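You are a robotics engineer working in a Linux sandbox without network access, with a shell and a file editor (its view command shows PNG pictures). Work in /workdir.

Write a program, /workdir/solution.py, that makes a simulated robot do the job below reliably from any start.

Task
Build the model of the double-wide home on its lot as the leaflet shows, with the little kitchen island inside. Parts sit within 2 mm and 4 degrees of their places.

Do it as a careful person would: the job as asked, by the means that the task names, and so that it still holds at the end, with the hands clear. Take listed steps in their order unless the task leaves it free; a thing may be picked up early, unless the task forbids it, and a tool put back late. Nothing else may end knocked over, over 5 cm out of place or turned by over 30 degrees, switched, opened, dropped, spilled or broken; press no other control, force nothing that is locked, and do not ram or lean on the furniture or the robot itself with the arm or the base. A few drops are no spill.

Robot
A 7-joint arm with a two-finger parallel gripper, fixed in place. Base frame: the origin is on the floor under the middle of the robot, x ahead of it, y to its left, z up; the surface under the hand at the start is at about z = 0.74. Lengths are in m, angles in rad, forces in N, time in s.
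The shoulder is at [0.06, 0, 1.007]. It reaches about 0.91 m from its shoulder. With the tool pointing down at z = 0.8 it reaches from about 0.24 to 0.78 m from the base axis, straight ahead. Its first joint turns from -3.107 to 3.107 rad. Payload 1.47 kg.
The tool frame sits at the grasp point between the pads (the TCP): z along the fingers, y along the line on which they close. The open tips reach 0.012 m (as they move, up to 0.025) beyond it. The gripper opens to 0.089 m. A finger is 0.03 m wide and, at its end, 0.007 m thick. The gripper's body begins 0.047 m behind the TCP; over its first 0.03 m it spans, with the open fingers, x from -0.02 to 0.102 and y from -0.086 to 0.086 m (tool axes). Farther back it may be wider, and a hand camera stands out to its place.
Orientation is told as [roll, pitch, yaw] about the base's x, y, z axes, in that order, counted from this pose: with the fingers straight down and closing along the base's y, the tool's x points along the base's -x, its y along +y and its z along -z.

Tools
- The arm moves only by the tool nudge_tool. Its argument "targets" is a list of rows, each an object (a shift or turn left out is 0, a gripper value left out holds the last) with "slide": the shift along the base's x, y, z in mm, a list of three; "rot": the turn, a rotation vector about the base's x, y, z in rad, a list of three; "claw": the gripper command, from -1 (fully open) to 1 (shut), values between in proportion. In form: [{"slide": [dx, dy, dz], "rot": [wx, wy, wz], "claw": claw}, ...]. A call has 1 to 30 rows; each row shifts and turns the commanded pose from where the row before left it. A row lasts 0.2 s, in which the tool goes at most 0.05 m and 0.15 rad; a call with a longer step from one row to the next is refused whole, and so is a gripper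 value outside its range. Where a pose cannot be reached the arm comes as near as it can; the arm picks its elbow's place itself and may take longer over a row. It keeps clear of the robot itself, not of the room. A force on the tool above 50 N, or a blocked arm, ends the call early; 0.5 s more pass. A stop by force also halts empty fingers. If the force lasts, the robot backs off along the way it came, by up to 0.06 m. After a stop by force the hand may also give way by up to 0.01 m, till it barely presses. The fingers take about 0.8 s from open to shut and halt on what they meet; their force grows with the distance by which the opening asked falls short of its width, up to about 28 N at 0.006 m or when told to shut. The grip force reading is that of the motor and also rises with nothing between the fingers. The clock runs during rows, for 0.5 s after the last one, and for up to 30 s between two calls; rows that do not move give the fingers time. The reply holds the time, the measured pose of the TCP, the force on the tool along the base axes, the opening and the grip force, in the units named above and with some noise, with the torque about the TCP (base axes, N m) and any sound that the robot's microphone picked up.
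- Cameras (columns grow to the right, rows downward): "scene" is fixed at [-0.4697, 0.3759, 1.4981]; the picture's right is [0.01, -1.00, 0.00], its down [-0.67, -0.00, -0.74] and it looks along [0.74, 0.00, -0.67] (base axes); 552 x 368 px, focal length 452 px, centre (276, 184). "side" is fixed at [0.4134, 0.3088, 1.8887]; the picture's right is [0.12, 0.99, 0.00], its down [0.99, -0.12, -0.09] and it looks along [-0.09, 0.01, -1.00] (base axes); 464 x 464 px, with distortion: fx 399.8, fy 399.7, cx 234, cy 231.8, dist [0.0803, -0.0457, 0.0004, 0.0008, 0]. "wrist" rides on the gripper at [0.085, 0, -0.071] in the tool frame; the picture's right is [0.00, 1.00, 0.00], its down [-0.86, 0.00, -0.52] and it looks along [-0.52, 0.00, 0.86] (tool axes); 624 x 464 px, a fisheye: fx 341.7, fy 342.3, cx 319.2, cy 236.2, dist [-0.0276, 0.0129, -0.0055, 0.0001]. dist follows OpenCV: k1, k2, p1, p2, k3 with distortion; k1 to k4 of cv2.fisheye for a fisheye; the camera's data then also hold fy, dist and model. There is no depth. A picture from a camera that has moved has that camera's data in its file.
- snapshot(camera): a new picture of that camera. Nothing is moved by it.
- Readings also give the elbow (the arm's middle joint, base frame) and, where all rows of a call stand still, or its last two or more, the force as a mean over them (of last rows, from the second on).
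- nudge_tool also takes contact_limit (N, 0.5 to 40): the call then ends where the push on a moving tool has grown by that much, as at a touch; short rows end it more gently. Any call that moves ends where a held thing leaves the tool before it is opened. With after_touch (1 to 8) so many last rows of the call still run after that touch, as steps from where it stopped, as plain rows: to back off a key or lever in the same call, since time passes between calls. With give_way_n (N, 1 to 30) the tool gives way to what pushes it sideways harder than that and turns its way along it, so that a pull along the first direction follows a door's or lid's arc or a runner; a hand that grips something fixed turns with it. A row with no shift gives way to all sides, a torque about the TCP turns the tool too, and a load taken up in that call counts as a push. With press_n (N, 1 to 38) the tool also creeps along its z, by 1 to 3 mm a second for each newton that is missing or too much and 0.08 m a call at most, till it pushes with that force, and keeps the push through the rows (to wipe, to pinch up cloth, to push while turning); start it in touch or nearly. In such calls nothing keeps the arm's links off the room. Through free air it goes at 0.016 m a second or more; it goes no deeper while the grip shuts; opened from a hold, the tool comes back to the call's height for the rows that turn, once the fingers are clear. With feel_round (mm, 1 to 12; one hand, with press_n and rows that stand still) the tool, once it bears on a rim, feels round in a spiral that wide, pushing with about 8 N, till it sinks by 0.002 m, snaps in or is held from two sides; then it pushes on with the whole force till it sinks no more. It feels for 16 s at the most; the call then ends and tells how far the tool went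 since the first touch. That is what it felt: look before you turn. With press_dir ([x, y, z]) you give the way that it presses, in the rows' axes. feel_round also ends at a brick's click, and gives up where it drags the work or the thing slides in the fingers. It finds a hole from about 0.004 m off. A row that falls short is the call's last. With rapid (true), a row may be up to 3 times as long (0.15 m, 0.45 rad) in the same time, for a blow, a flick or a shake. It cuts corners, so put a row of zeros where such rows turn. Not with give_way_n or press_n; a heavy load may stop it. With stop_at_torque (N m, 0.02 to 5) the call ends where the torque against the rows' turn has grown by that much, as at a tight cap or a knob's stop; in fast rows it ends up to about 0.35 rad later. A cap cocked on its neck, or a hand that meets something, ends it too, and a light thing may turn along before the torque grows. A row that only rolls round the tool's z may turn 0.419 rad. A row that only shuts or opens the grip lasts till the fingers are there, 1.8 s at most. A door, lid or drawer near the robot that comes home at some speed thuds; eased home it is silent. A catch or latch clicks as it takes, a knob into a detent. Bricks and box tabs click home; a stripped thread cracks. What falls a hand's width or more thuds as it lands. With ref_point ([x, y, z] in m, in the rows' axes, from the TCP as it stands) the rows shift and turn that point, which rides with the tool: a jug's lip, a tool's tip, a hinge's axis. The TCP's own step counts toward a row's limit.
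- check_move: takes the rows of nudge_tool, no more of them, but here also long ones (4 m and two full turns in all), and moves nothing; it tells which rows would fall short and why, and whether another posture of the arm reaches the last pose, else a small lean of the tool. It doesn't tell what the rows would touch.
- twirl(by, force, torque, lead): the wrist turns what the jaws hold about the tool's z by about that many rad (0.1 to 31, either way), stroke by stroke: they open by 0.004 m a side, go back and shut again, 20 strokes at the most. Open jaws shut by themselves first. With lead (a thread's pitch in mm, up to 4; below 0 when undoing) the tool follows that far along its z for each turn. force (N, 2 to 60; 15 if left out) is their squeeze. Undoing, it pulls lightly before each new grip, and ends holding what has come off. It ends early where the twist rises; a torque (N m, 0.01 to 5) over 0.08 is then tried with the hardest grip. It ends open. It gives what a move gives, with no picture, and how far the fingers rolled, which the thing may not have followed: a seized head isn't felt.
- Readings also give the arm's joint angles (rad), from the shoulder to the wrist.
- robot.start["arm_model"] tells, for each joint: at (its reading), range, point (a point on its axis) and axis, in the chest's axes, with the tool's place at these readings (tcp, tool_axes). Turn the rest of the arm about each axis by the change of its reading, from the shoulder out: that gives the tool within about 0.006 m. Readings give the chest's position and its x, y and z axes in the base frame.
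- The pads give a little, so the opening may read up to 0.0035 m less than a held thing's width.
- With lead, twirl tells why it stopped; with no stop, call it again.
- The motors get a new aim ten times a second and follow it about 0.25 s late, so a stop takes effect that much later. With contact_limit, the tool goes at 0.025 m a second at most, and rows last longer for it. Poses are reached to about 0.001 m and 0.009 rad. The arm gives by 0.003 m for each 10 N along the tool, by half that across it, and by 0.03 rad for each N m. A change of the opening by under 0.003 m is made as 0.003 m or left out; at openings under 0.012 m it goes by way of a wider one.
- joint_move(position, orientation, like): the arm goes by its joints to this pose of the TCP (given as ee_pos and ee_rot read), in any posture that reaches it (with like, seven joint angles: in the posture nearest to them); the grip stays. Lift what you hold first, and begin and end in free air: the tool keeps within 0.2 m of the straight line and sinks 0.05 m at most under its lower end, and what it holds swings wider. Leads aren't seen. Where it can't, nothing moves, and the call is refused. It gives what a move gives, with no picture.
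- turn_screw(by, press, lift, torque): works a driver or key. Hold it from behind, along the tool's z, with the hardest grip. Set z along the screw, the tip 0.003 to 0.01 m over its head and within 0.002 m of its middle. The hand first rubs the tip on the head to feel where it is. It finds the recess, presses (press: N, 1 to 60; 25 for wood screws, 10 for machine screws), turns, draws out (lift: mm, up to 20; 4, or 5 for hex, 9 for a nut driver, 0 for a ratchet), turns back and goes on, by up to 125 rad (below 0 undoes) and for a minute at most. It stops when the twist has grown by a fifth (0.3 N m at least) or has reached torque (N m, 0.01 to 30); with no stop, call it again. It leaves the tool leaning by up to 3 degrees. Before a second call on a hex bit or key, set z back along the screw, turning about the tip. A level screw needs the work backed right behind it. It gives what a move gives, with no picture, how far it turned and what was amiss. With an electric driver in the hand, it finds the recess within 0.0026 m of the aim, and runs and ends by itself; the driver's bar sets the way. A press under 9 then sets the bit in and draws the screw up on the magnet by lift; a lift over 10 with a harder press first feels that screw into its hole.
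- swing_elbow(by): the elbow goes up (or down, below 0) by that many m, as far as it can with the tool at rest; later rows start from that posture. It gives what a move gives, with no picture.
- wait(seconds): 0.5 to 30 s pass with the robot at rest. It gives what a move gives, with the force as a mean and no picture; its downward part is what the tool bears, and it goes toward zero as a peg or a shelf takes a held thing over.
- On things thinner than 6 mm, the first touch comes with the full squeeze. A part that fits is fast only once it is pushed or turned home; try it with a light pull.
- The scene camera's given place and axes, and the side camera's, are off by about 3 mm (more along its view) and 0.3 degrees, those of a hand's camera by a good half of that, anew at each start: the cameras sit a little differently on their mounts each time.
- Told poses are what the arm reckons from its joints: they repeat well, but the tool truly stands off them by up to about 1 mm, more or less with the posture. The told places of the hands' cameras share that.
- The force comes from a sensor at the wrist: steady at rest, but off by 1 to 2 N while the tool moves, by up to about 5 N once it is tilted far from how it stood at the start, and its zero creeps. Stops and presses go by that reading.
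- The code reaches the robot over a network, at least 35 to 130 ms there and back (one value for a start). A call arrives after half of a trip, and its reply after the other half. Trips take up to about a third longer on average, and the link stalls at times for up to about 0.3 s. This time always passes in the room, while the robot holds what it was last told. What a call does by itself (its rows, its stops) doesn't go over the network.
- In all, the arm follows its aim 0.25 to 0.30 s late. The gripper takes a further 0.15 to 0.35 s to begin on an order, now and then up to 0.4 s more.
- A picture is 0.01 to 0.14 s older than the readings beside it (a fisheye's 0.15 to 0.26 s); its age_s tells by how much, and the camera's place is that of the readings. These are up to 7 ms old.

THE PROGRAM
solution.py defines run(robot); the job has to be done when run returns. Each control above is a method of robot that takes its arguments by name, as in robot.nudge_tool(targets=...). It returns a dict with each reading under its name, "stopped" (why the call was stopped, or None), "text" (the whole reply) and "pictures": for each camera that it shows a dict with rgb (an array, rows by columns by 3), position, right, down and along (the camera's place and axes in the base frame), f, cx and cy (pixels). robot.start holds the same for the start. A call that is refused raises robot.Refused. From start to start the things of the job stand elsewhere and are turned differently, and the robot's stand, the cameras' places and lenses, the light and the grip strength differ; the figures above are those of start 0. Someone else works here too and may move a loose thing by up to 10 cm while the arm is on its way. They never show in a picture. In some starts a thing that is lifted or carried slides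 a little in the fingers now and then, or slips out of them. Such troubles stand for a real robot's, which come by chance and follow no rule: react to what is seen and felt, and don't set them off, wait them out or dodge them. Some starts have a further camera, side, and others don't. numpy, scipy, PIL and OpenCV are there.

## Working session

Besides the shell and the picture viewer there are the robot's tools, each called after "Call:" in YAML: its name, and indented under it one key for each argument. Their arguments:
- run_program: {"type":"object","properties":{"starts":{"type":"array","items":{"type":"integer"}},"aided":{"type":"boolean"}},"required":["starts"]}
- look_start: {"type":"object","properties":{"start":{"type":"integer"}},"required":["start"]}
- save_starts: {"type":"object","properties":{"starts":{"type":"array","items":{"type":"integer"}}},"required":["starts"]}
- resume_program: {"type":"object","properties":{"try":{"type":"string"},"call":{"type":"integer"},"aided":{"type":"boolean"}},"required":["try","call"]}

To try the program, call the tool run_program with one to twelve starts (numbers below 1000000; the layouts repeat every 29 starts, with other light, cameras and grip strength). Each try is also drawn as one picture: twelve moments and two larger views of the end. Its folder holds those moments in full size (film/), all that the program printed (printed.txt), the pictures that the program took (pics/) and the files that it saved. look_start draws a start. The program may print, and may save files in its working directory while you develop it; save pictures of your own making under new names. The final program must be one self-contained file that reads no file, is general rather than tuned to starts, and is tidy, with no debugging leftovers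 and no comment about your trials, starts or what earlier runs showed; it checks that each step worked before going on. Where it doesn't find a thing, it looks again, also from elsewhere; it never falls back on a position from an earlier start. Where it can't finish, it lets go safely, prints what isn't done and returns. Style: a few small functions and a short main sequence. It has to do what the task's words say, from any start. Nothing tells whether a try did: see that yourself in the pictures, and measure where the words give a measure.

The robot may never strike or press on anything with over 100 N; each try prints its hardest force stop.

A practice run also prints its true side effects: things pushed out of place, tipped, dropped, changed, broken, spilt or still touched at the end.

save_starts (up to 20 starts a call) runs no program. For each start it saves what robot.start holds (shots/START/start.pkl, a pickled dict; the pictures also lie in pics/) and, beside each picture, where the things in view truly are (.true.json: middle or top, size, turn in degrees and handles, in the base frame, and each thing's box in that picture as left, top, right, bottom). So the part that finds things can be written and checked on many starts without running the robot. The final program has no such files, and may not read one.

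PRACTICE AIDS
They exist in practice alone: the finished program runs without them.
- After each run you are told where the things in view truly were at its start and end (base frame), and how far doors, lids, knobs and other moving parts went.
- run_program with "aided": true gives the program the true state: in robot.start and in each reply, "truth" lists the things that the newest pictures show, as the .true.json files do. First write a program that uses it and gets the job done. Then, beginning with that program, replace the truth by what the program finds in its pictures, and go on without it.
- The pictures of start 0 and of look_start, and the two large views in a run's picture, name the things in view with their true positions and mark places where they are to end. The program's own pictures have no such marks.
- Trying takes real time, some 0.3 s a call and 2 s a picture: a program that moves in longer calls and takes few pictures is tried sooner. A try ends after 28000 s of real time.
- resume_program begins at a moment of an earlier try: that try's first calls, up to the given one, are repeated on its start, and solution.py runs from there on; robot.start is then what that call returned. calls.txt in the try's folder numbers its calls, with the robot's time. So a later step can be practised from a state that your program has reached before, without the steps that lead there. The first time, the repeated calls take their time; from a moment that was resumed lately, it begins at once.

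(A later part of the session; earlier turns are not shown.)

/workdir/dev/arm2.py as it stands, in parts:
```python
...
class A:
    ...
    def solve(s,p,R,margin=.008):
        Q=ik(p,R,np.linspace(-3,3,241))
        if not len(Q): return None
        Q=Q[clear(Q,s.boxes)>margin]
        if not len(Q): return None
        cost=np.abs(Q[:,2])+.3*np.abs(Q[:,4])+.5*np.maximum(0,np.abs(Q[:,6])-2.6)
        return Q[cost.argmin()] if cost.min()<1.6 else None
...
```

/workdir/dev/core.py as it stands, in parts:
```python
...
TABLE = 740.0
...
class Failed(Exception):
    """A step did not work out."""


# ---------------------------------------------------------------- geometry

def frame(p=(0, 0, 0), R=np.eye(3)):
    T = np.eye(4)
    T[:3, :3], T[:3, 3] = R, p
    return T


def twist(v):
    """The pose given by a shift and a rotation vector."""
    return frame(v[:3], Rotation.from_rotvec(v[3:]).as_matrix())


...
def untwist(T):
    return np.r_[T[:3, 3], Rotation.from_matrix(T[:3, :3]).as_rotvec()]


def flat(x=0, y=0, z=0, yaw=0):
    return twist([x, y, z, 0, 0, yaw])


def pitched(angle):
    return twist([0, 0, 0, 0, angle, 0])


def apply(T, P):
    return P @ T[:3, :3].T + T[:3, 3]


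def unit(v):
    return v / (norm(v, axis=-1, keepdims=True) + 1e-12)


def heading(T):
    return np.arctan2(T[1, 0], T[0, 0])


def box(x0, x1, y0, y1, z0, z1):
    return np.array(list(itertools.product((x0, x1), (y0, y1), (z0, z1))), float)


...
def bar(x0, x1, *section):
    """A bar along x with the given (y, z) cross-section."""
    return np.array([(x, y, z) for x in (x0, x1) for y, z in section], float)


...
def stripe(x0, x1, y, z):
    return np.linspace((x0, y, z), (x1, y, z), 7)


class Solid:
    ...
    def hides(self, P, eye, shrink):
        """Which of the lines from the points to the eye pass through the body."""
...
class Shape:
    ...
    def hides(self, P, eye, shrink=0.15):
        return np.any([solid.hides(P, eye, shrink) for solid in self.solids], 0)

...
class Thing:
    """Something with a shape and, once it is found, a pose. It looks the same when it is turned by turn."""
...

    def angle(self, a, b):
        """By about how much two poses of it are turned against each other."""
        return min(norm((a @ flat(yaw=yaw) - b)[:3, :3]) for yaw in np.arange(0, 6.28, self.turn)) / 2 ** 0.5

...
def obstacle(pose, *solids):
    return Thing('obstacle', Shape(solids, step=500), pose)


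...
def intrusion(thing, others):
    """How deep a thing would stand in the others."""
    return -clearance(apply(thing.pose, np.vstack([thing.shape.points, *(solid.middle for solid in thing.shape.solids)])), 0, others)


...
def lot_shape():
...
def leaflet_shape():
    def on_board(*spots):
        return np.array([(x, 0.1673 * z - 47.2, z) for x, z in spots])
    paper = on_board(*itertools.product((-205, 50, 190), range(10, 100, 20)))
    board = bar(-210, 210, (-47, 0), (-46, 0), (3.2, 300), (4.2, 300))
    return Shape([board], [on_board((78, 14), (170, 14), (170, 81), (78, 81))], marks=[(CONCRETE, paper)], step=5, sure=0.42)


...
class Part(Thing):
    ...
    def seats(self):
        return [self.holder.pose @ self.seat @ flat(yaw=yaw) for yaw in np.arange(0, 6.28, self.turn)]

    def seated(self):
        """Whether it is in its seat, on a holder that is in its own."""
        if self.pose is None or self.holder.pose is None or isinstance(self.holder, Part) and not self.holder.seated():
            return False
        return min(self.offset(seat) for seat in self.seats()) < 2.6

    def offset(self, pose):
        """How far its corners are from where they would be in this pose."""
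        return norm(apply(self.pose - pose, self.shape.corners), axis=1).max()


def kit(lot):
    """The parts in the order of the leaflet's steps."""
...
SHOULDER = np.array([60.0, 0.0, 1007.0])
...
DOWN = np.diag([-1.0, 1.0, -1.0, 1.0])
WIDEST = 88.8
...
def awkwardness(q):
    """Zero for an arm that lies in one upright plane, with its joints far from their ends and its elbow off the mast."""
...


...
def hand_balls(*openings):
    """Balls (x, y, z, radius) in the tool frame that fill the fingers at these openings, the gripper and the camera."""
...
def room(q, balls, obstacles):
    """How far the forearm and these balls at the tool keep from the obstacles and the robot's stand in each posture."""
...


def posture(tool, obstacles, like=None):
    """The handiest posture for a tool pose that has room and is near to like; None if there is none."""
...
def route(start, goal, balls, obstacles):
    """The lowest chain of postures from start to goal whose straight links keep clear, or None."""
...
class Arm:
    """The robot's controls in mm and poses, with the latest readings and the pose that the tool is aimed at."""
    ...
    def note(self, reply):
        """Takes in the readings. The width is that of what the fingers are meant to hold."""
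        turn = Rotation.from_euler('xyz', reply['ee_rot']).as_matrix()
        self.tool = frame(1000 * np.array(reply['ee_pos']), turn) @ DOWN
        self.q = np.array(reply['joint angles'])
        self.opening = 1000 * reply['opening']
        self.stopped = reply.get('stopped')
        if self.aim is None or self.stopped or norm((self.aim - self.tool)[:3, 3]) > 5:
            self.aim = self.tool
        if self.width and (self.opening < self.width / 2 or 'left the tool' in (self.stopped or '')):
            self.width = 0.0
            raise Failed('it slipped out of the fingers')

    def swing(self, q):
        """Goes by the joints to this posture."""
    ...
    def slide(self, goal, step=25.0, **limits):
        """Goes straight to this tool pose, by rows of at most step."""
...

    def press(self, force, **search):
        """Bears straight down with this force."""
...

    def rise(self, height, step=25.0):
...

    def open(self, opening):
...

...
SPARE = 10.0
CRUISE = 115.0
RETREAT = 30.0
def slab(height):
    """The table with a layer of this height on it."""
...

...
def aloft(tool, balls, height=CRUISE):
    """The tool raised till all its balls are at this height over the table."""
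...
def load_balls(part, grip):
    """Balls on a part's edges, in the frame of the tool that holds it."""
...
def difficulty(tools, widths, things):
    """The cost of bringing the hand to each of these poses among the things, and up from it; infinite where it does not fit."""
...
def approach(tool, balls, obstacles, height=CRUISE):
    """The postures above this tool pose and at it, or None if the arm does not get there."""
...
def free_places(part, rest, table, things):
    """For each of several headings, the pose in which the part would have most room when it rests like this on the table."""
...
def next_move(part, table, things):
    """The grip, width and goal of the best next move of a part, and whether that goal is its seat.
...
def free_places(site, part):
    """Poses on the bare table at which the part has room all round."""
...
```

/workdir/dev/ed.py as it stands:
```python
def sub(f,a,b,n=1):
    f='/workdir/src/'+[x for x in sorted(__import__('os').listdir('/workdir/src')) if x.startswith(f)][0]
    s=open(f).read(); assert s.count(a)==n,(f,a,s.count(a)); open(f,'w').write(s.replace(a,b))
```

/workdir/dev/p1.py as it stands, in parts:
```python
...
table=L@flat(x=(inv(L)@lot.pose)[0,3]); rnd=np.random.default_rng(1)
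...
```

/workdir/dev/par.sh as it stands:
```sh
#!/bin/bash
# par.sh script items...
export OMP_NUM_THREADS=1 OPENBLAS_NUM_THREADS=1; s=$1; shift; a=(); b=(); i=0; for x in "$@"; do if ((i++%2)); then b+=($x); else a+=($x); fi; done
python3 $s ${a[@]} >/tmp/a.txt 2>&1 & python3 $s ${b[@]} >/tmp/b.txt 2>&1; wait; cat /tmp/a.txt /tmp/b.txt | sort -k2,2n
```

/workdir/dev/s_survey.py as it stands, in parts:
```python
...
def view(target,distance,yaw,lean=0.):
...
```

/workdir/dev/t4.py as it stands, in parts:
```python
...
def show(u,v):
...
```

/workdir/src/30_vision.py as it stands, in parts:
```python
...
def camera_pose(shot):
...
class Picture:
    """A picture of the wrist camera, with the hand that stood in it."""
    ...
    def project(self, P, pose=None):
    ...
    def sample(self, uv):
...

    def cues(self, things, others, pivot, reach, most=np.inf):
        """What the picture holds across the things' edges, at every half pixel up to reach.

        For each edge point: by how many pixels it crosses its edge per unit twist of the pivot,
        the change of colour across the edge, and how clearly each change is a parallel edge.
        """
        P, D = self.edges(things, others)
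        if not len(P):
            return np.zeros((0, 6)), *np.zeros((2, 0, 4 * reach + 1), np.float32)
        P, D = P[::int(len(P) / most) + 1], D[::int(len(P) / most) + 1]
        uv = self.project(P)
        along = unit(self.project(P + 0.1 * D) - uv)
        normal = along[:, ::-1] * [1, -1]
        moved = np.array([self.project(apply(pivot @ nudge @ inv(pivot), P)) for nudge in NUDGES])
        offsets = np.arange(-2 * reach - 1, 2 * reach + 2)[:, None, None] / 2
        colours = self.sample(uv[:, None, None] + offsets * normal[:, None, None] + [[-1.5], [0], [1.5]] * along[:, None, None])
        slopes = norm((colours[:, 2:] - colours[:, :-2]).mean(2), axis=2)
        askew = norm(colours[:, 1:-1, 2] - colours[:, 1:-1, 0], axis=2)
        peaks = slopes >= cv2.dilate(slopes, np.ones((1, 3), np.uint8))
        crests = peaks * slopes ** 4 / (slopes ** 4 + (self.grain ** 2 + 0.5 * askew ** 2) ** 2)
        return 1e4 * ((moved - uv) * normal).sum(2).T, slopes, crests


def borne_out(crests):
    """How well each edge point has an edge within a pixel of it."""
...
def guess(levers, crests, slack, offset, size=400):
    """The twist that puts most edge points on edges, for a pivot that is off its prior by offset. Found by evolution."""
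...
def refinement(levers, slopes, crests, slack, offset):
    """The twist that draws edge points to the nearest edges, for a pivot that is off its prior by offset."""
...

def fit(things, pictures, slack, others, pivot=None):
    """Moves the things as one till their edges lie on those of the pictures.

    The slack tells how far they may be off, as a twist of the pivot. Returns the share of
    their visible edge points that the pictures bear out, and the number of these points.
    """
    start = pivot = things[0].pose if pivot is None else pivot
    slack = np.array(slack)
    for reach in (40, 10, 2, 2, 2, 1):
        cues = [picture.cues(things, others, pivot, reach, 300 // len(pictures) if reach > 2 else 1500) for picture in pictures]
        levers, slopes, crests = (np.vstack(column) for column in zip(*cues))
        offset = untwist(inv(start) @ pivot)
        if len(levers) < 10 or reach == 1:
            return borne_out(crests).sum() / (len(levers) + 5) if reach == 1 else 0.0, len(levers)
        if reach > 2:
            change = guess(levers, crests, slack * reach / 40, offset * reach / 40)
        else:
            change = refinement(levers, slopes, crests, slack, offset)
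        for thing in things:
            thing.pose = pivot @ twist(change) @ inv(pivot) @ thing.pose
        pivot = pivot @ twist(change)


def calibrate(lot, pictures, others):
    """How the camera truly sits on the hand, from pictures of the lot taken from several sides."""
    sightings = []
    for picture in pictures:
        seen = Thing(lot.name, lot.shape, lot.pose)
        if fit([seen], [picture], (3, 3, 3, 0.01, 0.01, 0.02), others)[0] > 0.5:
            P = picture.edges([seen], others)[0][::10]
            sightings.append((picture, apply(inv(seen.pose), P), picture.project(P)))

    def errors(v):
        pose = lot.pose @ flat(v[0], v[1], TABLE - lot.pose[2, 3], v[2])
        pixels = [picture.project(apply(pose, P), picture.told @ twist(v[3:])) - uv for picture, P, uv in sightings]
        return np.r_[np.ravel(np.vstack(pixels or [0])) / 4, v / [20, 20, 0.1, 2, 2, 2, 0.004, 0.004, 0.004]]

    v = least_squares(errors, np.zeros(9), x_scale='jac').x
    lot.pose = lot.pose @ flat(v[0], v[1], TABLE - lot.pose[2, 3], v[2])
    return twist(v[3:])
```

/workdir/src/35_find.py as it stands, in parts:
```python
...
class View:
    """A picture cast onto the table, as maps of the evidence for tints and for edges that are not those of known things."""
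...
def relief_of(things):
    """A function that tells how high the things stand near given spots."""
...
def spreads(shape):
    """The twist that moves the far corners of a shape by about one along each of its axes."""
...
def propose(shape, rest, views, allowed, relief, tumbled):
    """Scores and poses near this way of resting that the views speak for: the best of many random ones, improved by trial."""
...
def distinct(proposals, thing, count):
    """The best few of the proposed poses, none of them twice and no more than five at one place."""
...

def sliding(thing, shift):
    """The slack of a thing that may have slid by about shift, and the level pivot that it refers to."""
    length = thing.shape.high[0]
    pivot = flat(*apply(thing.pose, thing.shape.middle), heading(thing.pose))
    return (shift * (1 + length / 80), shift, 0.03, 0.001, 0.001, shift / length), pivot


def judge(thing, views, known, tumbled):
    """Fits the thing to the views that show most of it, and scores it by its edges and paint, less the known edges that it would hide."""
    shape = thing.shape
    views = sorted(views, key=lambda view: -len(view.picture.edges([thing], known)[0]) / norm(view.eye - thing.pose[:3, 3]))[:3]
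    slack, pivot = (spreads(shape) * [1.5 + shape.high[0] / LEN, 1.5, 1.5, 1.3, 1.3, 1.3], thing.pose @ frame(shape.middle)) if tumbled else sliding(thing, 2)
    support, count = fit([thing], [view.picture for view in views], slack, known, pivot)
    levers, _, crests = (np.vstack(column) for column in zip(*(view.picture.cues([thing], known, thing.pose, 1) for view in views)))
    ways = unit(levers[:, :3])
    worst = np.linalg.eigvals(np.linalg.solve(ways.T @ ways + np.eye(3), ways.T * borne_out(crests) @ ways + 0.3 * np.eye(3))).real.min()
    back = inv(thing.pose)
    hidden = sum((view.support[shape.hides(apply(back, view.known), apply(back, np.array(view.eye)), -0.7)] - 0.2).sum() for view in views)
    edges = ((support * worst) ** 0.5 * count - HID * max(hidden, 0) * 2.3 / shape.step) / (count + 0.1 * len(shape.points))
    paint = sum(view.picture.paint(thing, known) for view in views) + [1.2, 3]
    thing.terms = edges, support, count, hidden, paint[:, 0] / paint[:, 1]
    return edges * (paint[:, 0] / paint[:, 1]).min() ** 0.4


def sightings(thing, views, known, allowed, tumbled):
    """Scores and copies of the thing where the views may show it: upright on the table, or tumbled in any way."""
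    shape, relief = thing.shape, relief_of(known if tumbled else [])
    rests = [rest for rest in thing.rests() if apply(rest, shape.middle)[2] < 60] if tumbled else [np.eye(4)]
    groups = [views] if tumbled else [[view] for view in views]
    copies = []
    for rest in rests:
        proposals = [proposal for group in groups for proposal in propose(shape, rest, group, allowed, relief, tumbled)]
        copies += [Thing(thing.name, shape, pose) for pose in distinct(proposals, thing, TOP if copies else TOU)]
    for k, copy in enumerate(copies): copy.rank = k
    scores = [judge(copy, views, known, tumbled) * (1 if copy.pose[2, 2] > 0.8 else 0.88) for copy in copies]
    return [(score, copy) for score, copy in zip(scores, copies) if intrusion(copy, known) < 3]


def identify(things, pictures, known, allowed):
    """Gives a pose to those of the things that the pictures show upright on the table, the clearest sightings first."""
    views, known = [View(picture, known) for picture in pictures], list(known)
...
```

```bash
cd /workdir; python3 - <<'E'
import sys; sys.path.insert(0,'dev')
from ed import sub
s=open('src/30_vision.py').read()
a=s.index('def fit('); b=s.index('def calibrate(')
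s=s[:a]+'''def fit(things, pictures, slack, others, pivot):
    """The share of the things' edge points that the pictures bear out, and the common move after which they do.

    The slack tells how far the things may be off, as a twist of the pivot.
    """
    slack, offset, others = np.array(slack), np.eye(4), [other for other in others if other not in things]
    for reach in (40, 10, 2, 2, 2, 1):
        move, most = pivot @ offset @ inv(pivot), 300 // len(pictures) if reach > 2 else 1500
        moved = [thing.at(move @ thing.pose) for thing in things]
        cues = [picture.cues(moved, others, pivot @ offset, reach, most) for picture in pictures]
        levers, slopes, crests = (np.vstack(column) for column in zip(*cues))
        if len(levers) < 10:
            return 0.0, move
        if reach > 2:
            offset = offset @ twist(guess(levers, crests, slack * reach / 40, untwist(offset) * reach / 40))
        elif reach > 1:
            offset = offset @ twist(refinement(levers, slopes, crests, slack, untwist(offset)))
    return borne_out(crests).sum() / (len(levers) + 5), move


'''+s[b:]
open('src/30_vision.py','w').write(s)
sub('30','''        seen = Thing(lot.name, lot.shape, lot.pose)
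        if fit([seen], [picture], (3, 3, 3, 0.01, 0.01, 0.02), others)[0] > 0.5:
''','''        support, move = fit([lot], [picture], (3, 3, 3, 0.01, 0.01, 0.02), others, lot.pose)
        if support > 0.5:
            seen = lot.at(move @ lot.pose)
''')
sub('30','''    def cues(self''','''    def share(self, thing, others):
        """The share of the thing's edge points that show."""
        return len(self.edges([thing], others)[0]) / len(thing.shape.points)

    def cues(self''')
sub('10','''    def angle(self, a, b):''','''    def at(self, pose):
        return Thing(self.name, self.shape, pose, self.turn)

    def centre(self):
        return apply(self.pose, self.shape.middle)

    def angle(self, a, b):''')
sub('20','''        """How far its corners are from where they would be in this pose."""
        return norm(apply(self.pose - pose, self.shape.corners), axis=1).max()''','''        """How far its corners, or the ends of its axis if it is round, are from where they would be in this pose."""
        return norm(apply(self.pose - pose, self.shape.corners * (1 if self.turn > 1 else [0, 0, 1])), axis=1).max()''')
sub('00','''    """A step did not work out."""
''','''    """A step did not work out."""


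class Slipped(Failed):
    """The held part has left the fingers."""
''')
sub('40',"raise Failed('it slipped out of the fingers')","raise Slipped('it slipped out of the fingers')")
s=open('src/35_find.py').read()
a=s.index('def sliding(')
s=s[:a]+'''def sliding(thing, shift):
    """The slack of a thing that may have slid by about shift, and the level pivot that it refers to."""
    length, (x, y, _) = thing.shape.high[0], thing.pose[:3, 0]
    return (shift * (1 + length / 80), shift, 0.03, 0.001, 0.001, shift / length), flat(*thing.centre(), np.arctan2(y, x))


def judge(thing, views, known, tumbled):
    """Fits the thing to the views that show most of it, and scores it.

    What counts is its edges, above all those that run the way that is least borne out, and its tints.
    Known edges that show although it would hide them count against it.
    """
    shape = thing.shape
    views = sorted(views, key=lambda view: -view.picture.share(thing, known) / norm(view.eye - thing.centre()))[:3]
    slack, pivot = sliding(thing, 2 if thing.turn > 1 else 8)
    if tumbled:
        slack, pivot = spreads(shape) * [1.5 + shape.high[0] / 10, 1.5, 1.5, 1.3, 1.3, 1.3], thing.pose @ frame(shape.middle)
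    support, move = fit([thing], [view.picture for view in views], slack, known, pivot)
    thing.pose = move @ thing.pose
    levers, _, crests = (np.vstack(column) for column in zip(*(view.picture.cues([thing], known, thing.pose, 1) for view in views)))
    ways, back = unit(levers[:, :3]), inv(thing.pose)
    worst = np.linalg.eigvals(np.linalg.solve(ways.T @ ways + np.eye(3), ways.T * borne_out(crests) @ ways + 0.3 * np.eye(3))).real.min()
    hidden = sum((view.support[shape.hides(apply(back, view.known), apply(back, np.array(view.eye)), -0.7)] - 0.2).sum() for view in views)
    edges = ((support * worst) ** 0.5 * len(ways) - max(hidden, 0) * 2.3 / shape.step) / (len(ways) + 0.1 * len(shape.points))
    paint = sum(view.picture.paint(thing, known) for view in views) + [1.2, 3]
    thing.terms = edges, support, len(ways), hidden, paint[:, 0] / paint[:, 1]
    return edges * (paint[:, 0] / paint[:, 1]).min() ** 0.4 * (1 if thing.pose[2, 2] > 0.8 else 0.88)


def sightings(thing, views, known, allowed, tumbled):
    """Scores and copies of the thing where the views may show it: upright on the table, or tumbled in any way."""
    relief, groups, rests = relief_of([]), [[view] for view in views], [np.eye(4)]
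    if tumbled:
        relief, groups, rests = relief_of(known), [views], [rest for rest in thing.rests() if thing.at(rest).centre()[2] < 60]
    copies = []
    for rest in rests:
        proposals = [proposal for group in groups for proposal in propose(thing.shape, rest, group, allowed, relief, tumbled)]
        copies += [thing.at(pose) for pose in distinct(proposals, thing, 8 if copies else 14)]
    for k, copy in enumerate(copies): copy.rank = k
    scores = [judge(copy, views, known, tumbled) for copy in copies]
    return [(score, copy) for score, copy in zip(scores, copies) if intrusion(copy, known) < 3]


def identify(things, pictures, known, allowed):
    """Gives a pose to those of the things that the pictures show upright on the table, the clearest sightings first."""
    views, known = [View(picture, known) for picture in pictures], list(known)
    found = [one for thing in {thing.shape: thing for thing in things}.values() for one in sightings(thing, views, known, allowed, False)]
    for score, seen in sorted(found, key=lambda sighting: -sighting[0]):
        wanted = [thing for thing in things if thing.shape is seen.shape and thing not in known]
        if wanted and score > seen.shape.sure and all(max(intrusion(seen, [other]), intrusion(other, [seen])) < 1 for other in known):
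            wanted[0].pose = seen.pose
            known.append(wanted[0])


def within(centre, radius):
    """A function that tells which spots lie in this circle."""
    return lambda P: norm(P[:, :2] - centre[:2], axis=1) < radius


NS, NU = 150000, 40000
STG, STU = ((2, 400, 25), (1, 150, 60), (0, 40, 100)), ((2, 200, 20), (1, 60, 30), (0, 15, 30))
WP, LOCP, ANI = 1.3, 0.45, 0.6
exec(__import__('os').environ.get('OPT', ''))
'''
open('src/35_find.py','w').write(s)
E
cat > src/60_site.py <<'E'
# ---------------------------------------------------------------- moving about and looking

class Site:
    """What is known of the table and the things on it, with the arm's ways to move and to look there."""

    def __init__(self, robot):
        self.arm = Arm(robot)
        self.mount = inv(self.arm.tool) @ camera_pose(robot.start['pictures']['wrist'])
        self.correction, self.white, self.table = np.eye(4), None, None
        self.lot, self.leaflet = Thing('lot', lot_shape()), Thing('leaflet', leaflet_shape())
        self.parts, self.fixtures = kit(self.lot), [slab(310)]
        self.held = self.grip = None

    def things(self):
        return [thing for thing in (self.lot, self.leaflet, *self.parts) if thing.pose is not None]

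    def built(self):
        return [self.lot] + [part for part in self.parts if part.seated()]

    def to_do(self):
        return [part for part in self.parts if not part.seated()]

    def on_table(self, P):
        """At which of these spots a part may lie."""
        x, y, _ = apply(inv(self.table), P).T
        return (abs(x) < 750) & (-380 < y) & (y < 90)

    def balls(self):
        hand = hand_balls(self.arm.opening)
        return np.vstack([load_balls(self.held, self.grip), hand]) if self.arm.width else hand

    def cruise(self):
        """The height at which the hand and its load clear all parts."""
        lying = [part for part in self.parts if part.pose is not None and not (self.arm.width and part is self.held)]
        return max([CRUISE] + [apply(part.pose, part.shape.corners)[:, 2].max() - TABLE + 20 for part in lying])

    def climb(self, more=0.0):
        high = aloft(self.arm.aim, self.balls(), self.cruise() + more)
        if high[2, 3] > self.arm.tool[2, 3] + 3:
            self.arm.slide(high)

    def travel(self, goal):
        """Goes to this posture over everything on the table."""
        self.climb()
        stops = route(self.arm.q, goal, self.balls(), [slab(self.cruise() - 20)] + self.fixtures)
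        if stops is None:
            raise Failed('there is no free way')
        for a, b in zip(stops, stops[1:]):
            for q in np.linspace(a, b, int(abs(b - a).max() / 1.5) + 2)[1:]:
                self.arm.swing(q)

    def go_above(self, tool):
        stops = approach(tool, self.balls(), self.fixtures, self.cruise())
        if stops is None:
            raise Failed('the place is out of reach')
        self.travel(stops[0])

    def look(self):
        shot = self.arm.picture()
        if self.arm.width:
            self.held.pose = self.arm.tool @ inv(self.grip)
        white = np.array([1.35, 1.27, 1.16]) * shot['rgb'].mean() if self.white is None else self.white
        return Picture(shot, self.arm.tool, self.arm.opening, self.correction, white)

    def look_at(self, spot, distance, side, lean=0.0):
        """Takes a picture of a spot from above, with the camera on about this side of the hand and leaning that way."""
        obstacles, distance = [slab(self.cruise() - 20)] + self.fixtures, distance + self.cruise() - CRUISE
        for farther, more, turn in itertools.product((0, 50), (0, -0.2, 0.2, -0.45, 0.45), (0, 0.5, -0.5, 1, -1)):
            camera = flat(*spot[:2], TABLE, side + turn) @ pitched(lean + more) @ flat(z=distance + farther) @ DOWN @ flat(yaw=-np.pi / 2)
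            q = posture(camera @ inv(self.mount), obstacles)
            if q is not None and awkwardness(q) < 1.3 and room(q[None], self.balls(), obstacles) > 12:
                with contextlib.suppress(Failed):
                    self.travel(q)
                    return self.look()
        return None

    def look_round(self, spot, distance):
        """Pictures of a spot from three sides."""
        back = heading(self.table) + np.pi / 2
        pictures = [self.look_at(spot, distance, back + turn, lean) for turn, lean in ((1.3, 0.4), (0, 0), (-1.3, 0.4))]
        if not any(pictures):
            raise Failed('the camera does not get there')
        return list(filter(None, pictures))


def find_lot(site):
    """Finds the lot and the leaflet behind it from high up, and returns the pictures taken."""
    pictures = []
    for azimuth, reach in ((0.4, 350), (-0.3, 350), (1.1, 350), (0.1, 450), (0.8, 450), (-1.1, 350), (1.9, 350)):
        picture = site.look_at(SHOULDER + apply(flat(yaw=azimuth), np.array([reach, 0, 0])), 470, azimuth, 0.15)
        if picture and site.lot.pose is None:
            identify([site.lot], [picture], [], within(SHOULDER, 800))
        if picture and site.lot.pose is not None:
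            concrete = apply(site.lot.pose, stripe(-50, 50, 40, 12))
            if site.white is None:
                site.white = picture.white = np.median(picture.sample(picture.project(concrete)), 0)
            pictures.append(picture)
            identify([site.leaflet], [picture], [site.lot], within(site.lot.centre(), 450))
        if site.leaflet.pose is not None:
            return pictures
    raise Failed('the lot and its leaflet are not in sight')


def survey(site):
    """Finds the lot, the leaflet and the parts, and measures how the camera sits on the hand."""
    site.arm.rise(max(1100 - site.arm.tool[2, 3], 0))
    pictures = find_lot(site)
    stand = bar(-210, 210, (-47, 0), (47, 0), (3, 300), (8, 300))
    window = [box(-2000, 2000, 112, 500, 0, 1000), box(-2000, 2000, 96, 500, 0, 68)]
    site.fixtures = [obstacle(site.leaflet.pose, stand, *window)]
    site.table = site.leaflet.pose @ flat(x=(inv(site.leaflet.pose) @ site.lot.pose)[0, 3])
    back = heading(site.table) + np.pi / 2
    pictures += [site.look_at(site.lot.centre(), 270, back + turn, 0.3) for turn in (np.pi / 2, -np.pi / 2)]
    views = [site.look_at(apply(site.table, np.array([x, -140, 0])), 290, back) for x in (-440, -250, 250, 410)]
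    site.correction = calibrate(site.lot, list(filter(None, pictures + views)), [site.leaflet])
    for picture in filter(None, views):
        picture.pose = picture.told @ site.correction
    identify(site.parts, list(filter(None, views)), site.things(), site.on_table)
    search(site, site.arm.tool[:3, 3])


def sight_building(site, picture, about):
    """Fits the lot and all that is built on it to the picture, best of all about some pose, and tells whether they are there."""
    built, level = site.built(), flat(*site.lot.pose[:2, 3], TABLE, heading(site.lot.pose)) @ inv(site.lot.pose)
    for thing in built:
        thing.pose = level @ thing.pose
    best, move = 0.0, None
    for shift in (2, 6, 12):
        if best < 0.7:
            support, trial = fit(built, [picture], (shift, shift, 1, 0.004, 0.004, shift / 200), site.things(), level @ about)
            best, move = (support, trial) if support > best + 0.03 else (best, move)
    for thing in built * bool(best > 0.5):
        thing.pose = move @ thing.pose
    return best > 0.5


def check_lot(site, pictures):
    """Brings the place of the lot up to date, if the pictures show enough of it."""
    picture = max(pictures, key=lambda picture: picture.share(site.lot, site.things()))
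    if picture.share(site.lot, site.things()) > 0.15 and not sight_building(site, picture, site.lot.pose):
        built, before = site.built()[1:], site.lot.pose
        identify([site.lot], pictures, [site.leaflet], within(site.lot.centre(), 300))
        for part in built:
            part.pose = site.lot.pose @ inv(before) @ part.pose


def is_there(site, part, pictures):
    """Whether the pictures leave no doubt that the part is about where it was. A loose part is fitted to them."""
    share, k = max((picture.share(part, site.things()), k) for k, picture in enumerate(pictures))
    if share < (0.2 if part.seated() else 0.1):
        return True
    slack, pivot = sliding(part, 0.7 if part.seated() else 2)
    support, move = fit([part], [pictures[k]], slack, site.things(), pivot)
    if part.seated():
        return support > 0.5
    part.pose = move @ part.pose if support > 0.35 else part.pose
    return support > 0.35


def best_sighting(site, part, pictures, allowed, guesses):
    """The score and the pose of the part's clearest sighting in the pictures, with some guessed poses among those tried."""
    known = site.things()
    views, guesses = [View(picture, known) for picture in pictures], [part.at(pose) for pose in guesses]
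    found = [(judge(guess, views, known, True), guess) for guess in guesses] + sightings(part, views, known, allowed, True)
    return max(((score, seen.pose) for score, seen in found), key=lambda sighting: sighting[0], default=(0, None))


def locate(site, part, pictures):
    """Looks in the pictures for a part that may lie anyhow, and makes sure of it in new ones."""
    part.pose, seats = None, part.seats()[:2] if part.holder in site.built() else []
    score, pose = best_sighting(site, part, pictures, site.on_table, seats)
    if score > part.shape.sure / 2:
        spot = part.at(pose).centre()
        score, pose = best_sighting(site, part, site.look_round(spot, 240), within(spot, 40 + 1.3 * part.shape.high[0]), [pose, *seats])
    if score > part.shape.sure:
        part.pose = pose
        if part.seated():
            part.pose = min(part.seats(), key=part.offset)
        elif pose[2, 2] > 0.996 and abs(pose[2, 3] - TABLE) < 3:
            part.pose = flat(*pose[:2, 3], TABLE, heading(pose))


def search(site, near):
    """Looks for the parts whose place is not known, all over the table, beginning near a spot."""
    spots = apply(site.table, np.array(list(itertools.product((-450, -230, 0, 210, 400), (-220, -80), (0,)))))
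    for spot in sorted(spots, key=lambda spot: norm((spot - near)[:2])):
        missing = [part for part in site.parts if part.pose is None]
        with contextlib.suppress(Failed):
            pictures = missing and site.look_round(spot, 270)
            for part in missing:
                locate(site, part, pictures)


def take_stock(site, spot):
    """Checks all that is round a spot, and finds the parts that are not where they were."""
    pictures = site.look_round(spot, 270)
    check_lot(site, pictures)
    doubted = {part: None for part in site.parts if part.pose is None}
    doubted.update({part: part.pose for part in site.parts if part.pose is not None and not is_there(site, part, pictures)})
    for part in doubted:
        part.pose = None
    for part, pose in doubted.items():
        part.pose = pose
        if pose is None or not is_there(site, part, pictures):
            locate(site, part, pictures)
    search(site, spot)
E
cat > src/70_job.py <<'E'
# ---------------------------------------------------------------- handling a part

def descend(arm, tool, way=(0, 0, 1)):
    """Goes onto the line that runs this way through a tool pose, then along it to the pose, and stops at a touch."""
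    start = frame(np.multiply(way, (arm.aim - tool)[:3, 3] @ way)) @ tool
    if norm((start - arm.aim)[:3, 3]) > 1.5:
        arm.slide(start)
    arm.slide(tool, 5, contact_limit=4)
    if arm.stopped:
        raise Failed('the hand met something on its way')


def pick(site, part, grip, width):
    """Takes the part up with this grip."""
    arm, back = site.arm, flat(z=-RETREAT)
    near = [other for other in site.to_do() if other.pose is not None and other.shape.distance(apply(inv(other.pose), part.centre())) < 130]

    def sight():
        picture = site.look()
        for other in near:
            if not is_there(site, other, [picture]):
                other.pose = None
                raise Failed(f'the {other.name} is not where it was')

    site.held, site.grip = part, grip
    site.climb()
    arm.open(width + SPARE)
    site.go_above(part.pose @ grip @ back)
    sight()
    descend(arm, part.pose @ grip @ back)
    sight()
    descend(arm, part.pose @ grip, arm.aim[:3, 2])
    sight()
    miss = untwist(inv(part.pose @ grip) @ arm.tool)
    if norm(miss[:3]) > 4:
        raise Failed('the fingers are not round it')
    site.grip = grip @ twist(miss * [1, 0, 1, 0, 1, 0])
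    arm.open(0)
    if not -4 < arm.opening - width < 2:
        part.pose = None
        raise Failed('the fingers did not close on it')
    arm.width = arm.opening
    arm.rise(15, 5)


def release(site):
    arm = site.arm
    site.held.pose = arm.tool @ inv(site.grip)
    arm.open(arm.opening + SPARE)
    arm.slide(arm.aim @ flat(z=-RETREAT), 5)


def sight_load(site, picture):
    """Measures how the held part sits in the fingers, where it may have slid, and tells whether it is still about there.

    The picture does not tell how far off a small part is, so that is taken to be as deep in the fingers as it was.
    """
    tool, part = site.arm.tool, site.held
    level = tool @ pitched(np.arctan2(-tool[2, 0], -tool[2, 2]))
    support, move = fit([part], [picture], (0.3, 0.4, 0.08, 0.003, 0.001, 0.003), site.things(), tool)
    better, slip = fit([part], [picture], (2.5, 0.4, 4, 0.003, 0.07, 0.003), site.things(), level)
    if better > support + 0.08:
        centre = apply(slip, part.centre())
        ray = (centre - picture.pose[:3, 3]) * (part.centre() - centre)[2] / (centre - picture.pose[:3, 3])[2]
        support, move = better, frame(ray * part.small) @ slip
    if support > 0.4:
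        site.grip = inv(move @ part.pose) @ tool
    return support > 0.4


def insert(site, part, which):
    """Brings the held part to this one of its seats, pushes it home and lets go."""
    arm = site.arm

    def above(height, aside=0.0):
        return frame(site.lot.pose[:3, :3] @ [0, aside, height]) @ part.seats()[which] @ site.grip

    def height():
        return (arm.tool - above(0))[2, 3]

    def sight():
        picture = site.look()
        if not sight_building(site, picture, part.seats()[which]):
            raise Failed('the lot is not where it was')
        if part.holder is not site.lot:
            holder = part.holder.pose
            part.holder.pose = fit([part.holder], [picture], (0.4, 0.4, 0.2, 0.002, 0.002, 0.003), site.things(), holder)[1] @ holder
        if not sight_load(site, picture):
            raise Failed('it does not sit in the fingers as it did')

    site.go_above(above(0, part.aside))
    sight()
    descend(arm, above(part.hover, part.aside))
    sight()
    for _ in range(4):
        arm.slide(above(part.hover), 2)
        sight()
        arm.slide(above(part.hover - 2), 2)
        arm.slide(above(-2), 1.2, contact_limit=3.5)
        if part.small and 1.2 < height() - part.depth < 8:
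            site.grip = flat(z=height() - part.depth) @ site.grip
            continue
        arm.press(6)
        if height() > 2:
            arm.press(5, feel_round=4)
        if height() < part.depth - 2:
            arm.press(9)
        if height() < 2:
            return release(site)
    raise Failed('it does not go home')


def check_seat(site, part, which):
    """Looks whether the part that was just let go sits in its seat."""
    picture, part.pose = site.look(), flat(z=3) @ part.seats()[which]
    sight_building(site, picture, part.seats()[which])
    part.pose = part.seats()[which]
    support, move = fit([part], [picture], (2, 2, 2, 0.04, 0.02, 0.02), site.things(), part.pose)
    if support < 0.55 or part.offset(move @ part.pose) > 2.6:
        part.pose = None
        raise Failed('it is not seen to sit in its seat')


def set_down(site, place):
    """Lowers the held part to this place till it touches, and lets go."""
    arm = site.arm
    sight_load(site, site.look())
    arm.slide(flat(z=15) @ place @ site.grip, 5, contact_limit=4)
    if not arm.stopped:
        arm.slide(flat(z=-8) @ place @ site.grip, 1.2, contact_limit=4)
    release(site)
    site.held.pose = place


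def free_hand(site):
    """Lays down what the hand holds, on a free place if it gets to one, and goes up with the fingers open."""
    arm, part = site.arm, site.held
    if arm.width:
        things = [thing for thing in site.things() + site.fixtures if thing is not part]
        places = np.array([place for rest in part.rests() for place in free_places(part, rest, site.table, things)]).reshape(-1, 4, 4)
        costs = difficulty(places @ site.grip, np.full(len(places), arm.width), [slab(0), *things]) - places[:, 2, 2]
        for place in places[np.argsort(costs + norm((places @ site.grip - arm.tool)[:, :3, :3], axis=(1, 2)))[:6]]:
            with contextlib.suppress(Failed):
                if arm.width:
                    site.go_above(place @ site.grip)
                    set_down(site, place)
    if arm.width:
        set_down(site, flat(z=TABLE - part.centre()[2]) @ arm.tool @ inv(site.grip))
    if aloft(arm.aim, site.balls(), site.cruise() - 20)[2, 3] > arm.aim[2, 3]:
        arm.open(max(arm.opening + 4, 14))
        arm.slide(arm.aim @ flat(z=-RETREAT), 5)
    site.climb()
    arm.open(WIDEST)


# ---------------------------------------------------------------- the job

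def advance(site, part):
    """Takes the part to its seat, or else to a free place from which that will be easier."""
    if part.pose is None:
        raise Failed('it is nowhere to be seen')
    grip, width, goal, is_seat = next_move(part, site.table, site.things() + site.fixtures)
    which = np.argmin([norm(goal - seat) for seat in part.seats()])
    pick(site, part, grip, width)
    if is_seat:
        insert(site, part, which)
        check_seat(site, part, which)
    else:
        site.go_above(goal @ site.grip)
        set_down(site, goal)


def recover(site, part, why):
    """Frees the hand after a mishap, and finds out where things now are."""
    print(f'{part.name}: {why}')
    spot = site.arm.tool[:3, 3]
    if isinstance(why, Slipped):
        part.pose = None
    elif site.held is part:
        part.shunned.append(site.grip)
    with contextlib.suppress(Failed):
        free_hand(site)
        take_stock(site, spot)


def build(site):
    """Works through the leaflet till a last look finds every part in its seat, or one part has had too many tries."""
    tries = {part: 0 for part in site.parts}
    while site.to_do() and max(tries.values()) < 12:
        part = site.to_do()[0]
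        tries[part] += 6 if part.pose is None else 1
        try:
            advance(site, part)
            if not site.to_do():
                free_hand(site)
                take_stock(site, site.lot.centre())
        except Failed as why:
            recover(site, part, why)


def run(robot):
    site = Site(robot)
    try:
        survey(site)
        build(site)
    except Failed as why:
        print(f'Stopped: {why}')
    with contextlib.suppress(Failed):
        free_hand(site)
        site.climb(80)
    if site.to_do():
        print('Not built in:', ', '.join(part.name for part in site.to_do()))
E
cd dev; python3 - <<'E'
from ed import sub
sub('20',"for hold in spare], []\n","for hold in spare], []\n        self.small = shape.high[0] < 25\n")
E
python3 build.py; time ./par.sh p1.py 0 2 4 5 6 7 8 9 10 11 12
```

```text
                                                                                                ~~~~~~~~~~~~^^^^^^^^^
    P.pose=None; pl=free_places(P,r,table,[t for t in things if t.pose is not None]); P.pose=pl[rnd.integers(len(pl))]; line='(%.1f %.1f %.1f)'%tuple(r[2,:3]+0); t0=time.time()
  File "/workdir/dev/p1.py", line 17, in <module>
  File "numpy/random/_bounded_integers.pyx", line 1334, in numpy.random._bounded_integers._rand_int64
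  File "numpy/random/_generator.pyx", line 677, in numpy.random._generator.Generator.integers
Traceback (most recent call last):
ValueError: high <= 0
p 2 grey sec (-0.0 1.0 0.0) w4 l50/40 c7.5>(0.0 0.0 1.0) w4 l0/0 c1.9>seat 1s
p 2 grey sec (0.0 -1.0 0.0) w4 l60/30 c7.4>(0.0 0.0 1.0) w55 l0/0 c1.8>seat 1s
p 2 grey sec (0.0 0.0 -1.0) w55 l60/30 c6.2>(1.0 0.0 0.0) w55 l60/30 c6.6>seat 2s
p 2 grey sec (0.0 0.0 1.0) w55 l0/0 c1.8>seat 0s
p 5 chimney  (-0.0 0.8 -0.6) w36 l34/0 c4.6>(0.0 1.0 0.0) w14 l50/40 c5.4>(0.0 0.0 1.0) w14 l10/10 c2.3>seat 2s
p 5 chimney  (-0.0 1.0 0.0) w14 l50/40 c5.4>(0.0 0.0 1.0) w14 l10/10 c2.3>seat 1s
p 5 chimney  (0.0 -0.4 -0.9) w58 l54/40 c7.5>(-1.0 0.0 0.0) w58 l50/40 c8.0>(0.0 0.0 1.0) w14 l10/10 c2.2>seat 2s
p 5 chimney  (0.0 -1.0 0.0) w14 l60/30 c4.8>(0.0 0.0 1.0) w14 l10/10 c2.1>seat 1s
p 5 chimney  (0.0 0.0 -1.0) w58 l30/60 c6.4>(-1.0 0.0 0.0) w58 l40/50 c8.2>(0.0 0.0 1.0) w14 l10/10 c2.2>seat 2s
p 5 chimney  (0.0 0.0 1.0) w14 l10/10 c2.1>seat 0s
p 7 ridge ca (-0.0 0.4 -0.9) NONE 1s
p 7 ridge ca (-0.0 1.0 0.3) w24 l61/30 c10.7>(-1.0 0.0 0.0) w18 l50/40 c4.7>(0.0 0.0 1.0) w18 l0/0 c1.8>seat 2s
p 7 ridge ca (0.0 0.0 -1.0) w18 l30/60 c7.7>(-1.0 0.0 0.0) w18 l40/50 c4.5>(0.0 0.0 1.0) w18 l0/0 c1.8>seat 2s
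p 7 ridge ca (0.0 0.0 1.0) w18 l0/0 c1.8>seat 0s
p 9 stairway (-0.0 0.6 -0.8) w30 l4/4 c2.0>(0.0 0.6 -0.8) w30 l4/4 c2.0>(0.0 0.6 -0.8) w30 l4/4 c2.0>(0.0 0.6 -0.8) w30 l4/4 c2.0>(0.0 0.6 -0.8) w30 l4/4 c2.0>(0.0 0.6 -0.8) 4s
p 9 stairway (-1.0 0.0 -0.0) w24 l0/0 c0.9>(-1.0 0.0 0.0) w24 l0/0 c0.9>(-1.0 0.0 0.0) w24 l0/0 c0.9>(-1.0 0.0 0.0) w24 l0/0 c0.9>(-1.0 0.0 0.0) w24 l0/0 c0.9>(-1.0 0.0 0.0) 4s
p 9 stairway (0.0 -1.0 0.0) w30 l0/0 c1.0>(0.0 -1.0 0.0) w30 l0/0 c0.9>(0.0 -1.0 0.0) w30 l0/0 c0.9>(0.0 -1.0 0.0) w30 l0/0 c0.9>(0.0 -1.0 0.0) w30 l0/0 c0.9>(0.0 -1.0 0.0) 4s
p 9 stairway (0.0 0.0 -1.0) w24 l30/60 c6.5>(1.0 0.0 0.0) w24 l0/0 c1.0>(1.0 0.0 0.0) w24 l0/0 c0.9>(1.0 0.0 0.0) w24 l0/0 c0.9>(1.0 0.0 0.0) w24 l0/0 c0.9>(1.0 0.0 0.0) 3s
p 9 stairway (0.0 0.0 1.0) w30 l0/0 c3.2>seat 0s
p 9 stairway (1.0 -0.0 -0.0) w24 l0/0 c0.9>(1.0 0.0 0.0) w24 l0/0 c0.9>(1.0 0.0 0.0) w24 l0/0 c0.9>(1.0 0.0 0.0) w24 l0/0 c0.9>(1.0 0.0 0.0) w24 l0/0 c0.9>(1.0 0.0 0.0) 3s
p 11 sign (-0.0 1.0 -0.2) w42 l39/60 c10.1>(0.0 0.0 1.0) w6 l0/0 c1.0>seat 1s
p 11 sign (0.0 0.0 -1.0) w42 l0/0 c0.5>(0.0 0.0 -1.0) w42 l30/51 c6.6>(0.0 1.0 -0.2) w42 l39/60 c8.5>(0.0 0.0 1.0) w6 l0/0 c1.0>seat 3s
p 11 sign (0.0 0.0 1.0) w42 l0/0 c0.9>seat 0s
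p 11 sign (1.0 -0.0 -0.0) w6 l30/60 c5.4>(0.0 0.0 1.0) w42 l0/0 c0.9>seat 1s
real	0m43.204s
user	0m42.297s
sys	0m2.778s
```

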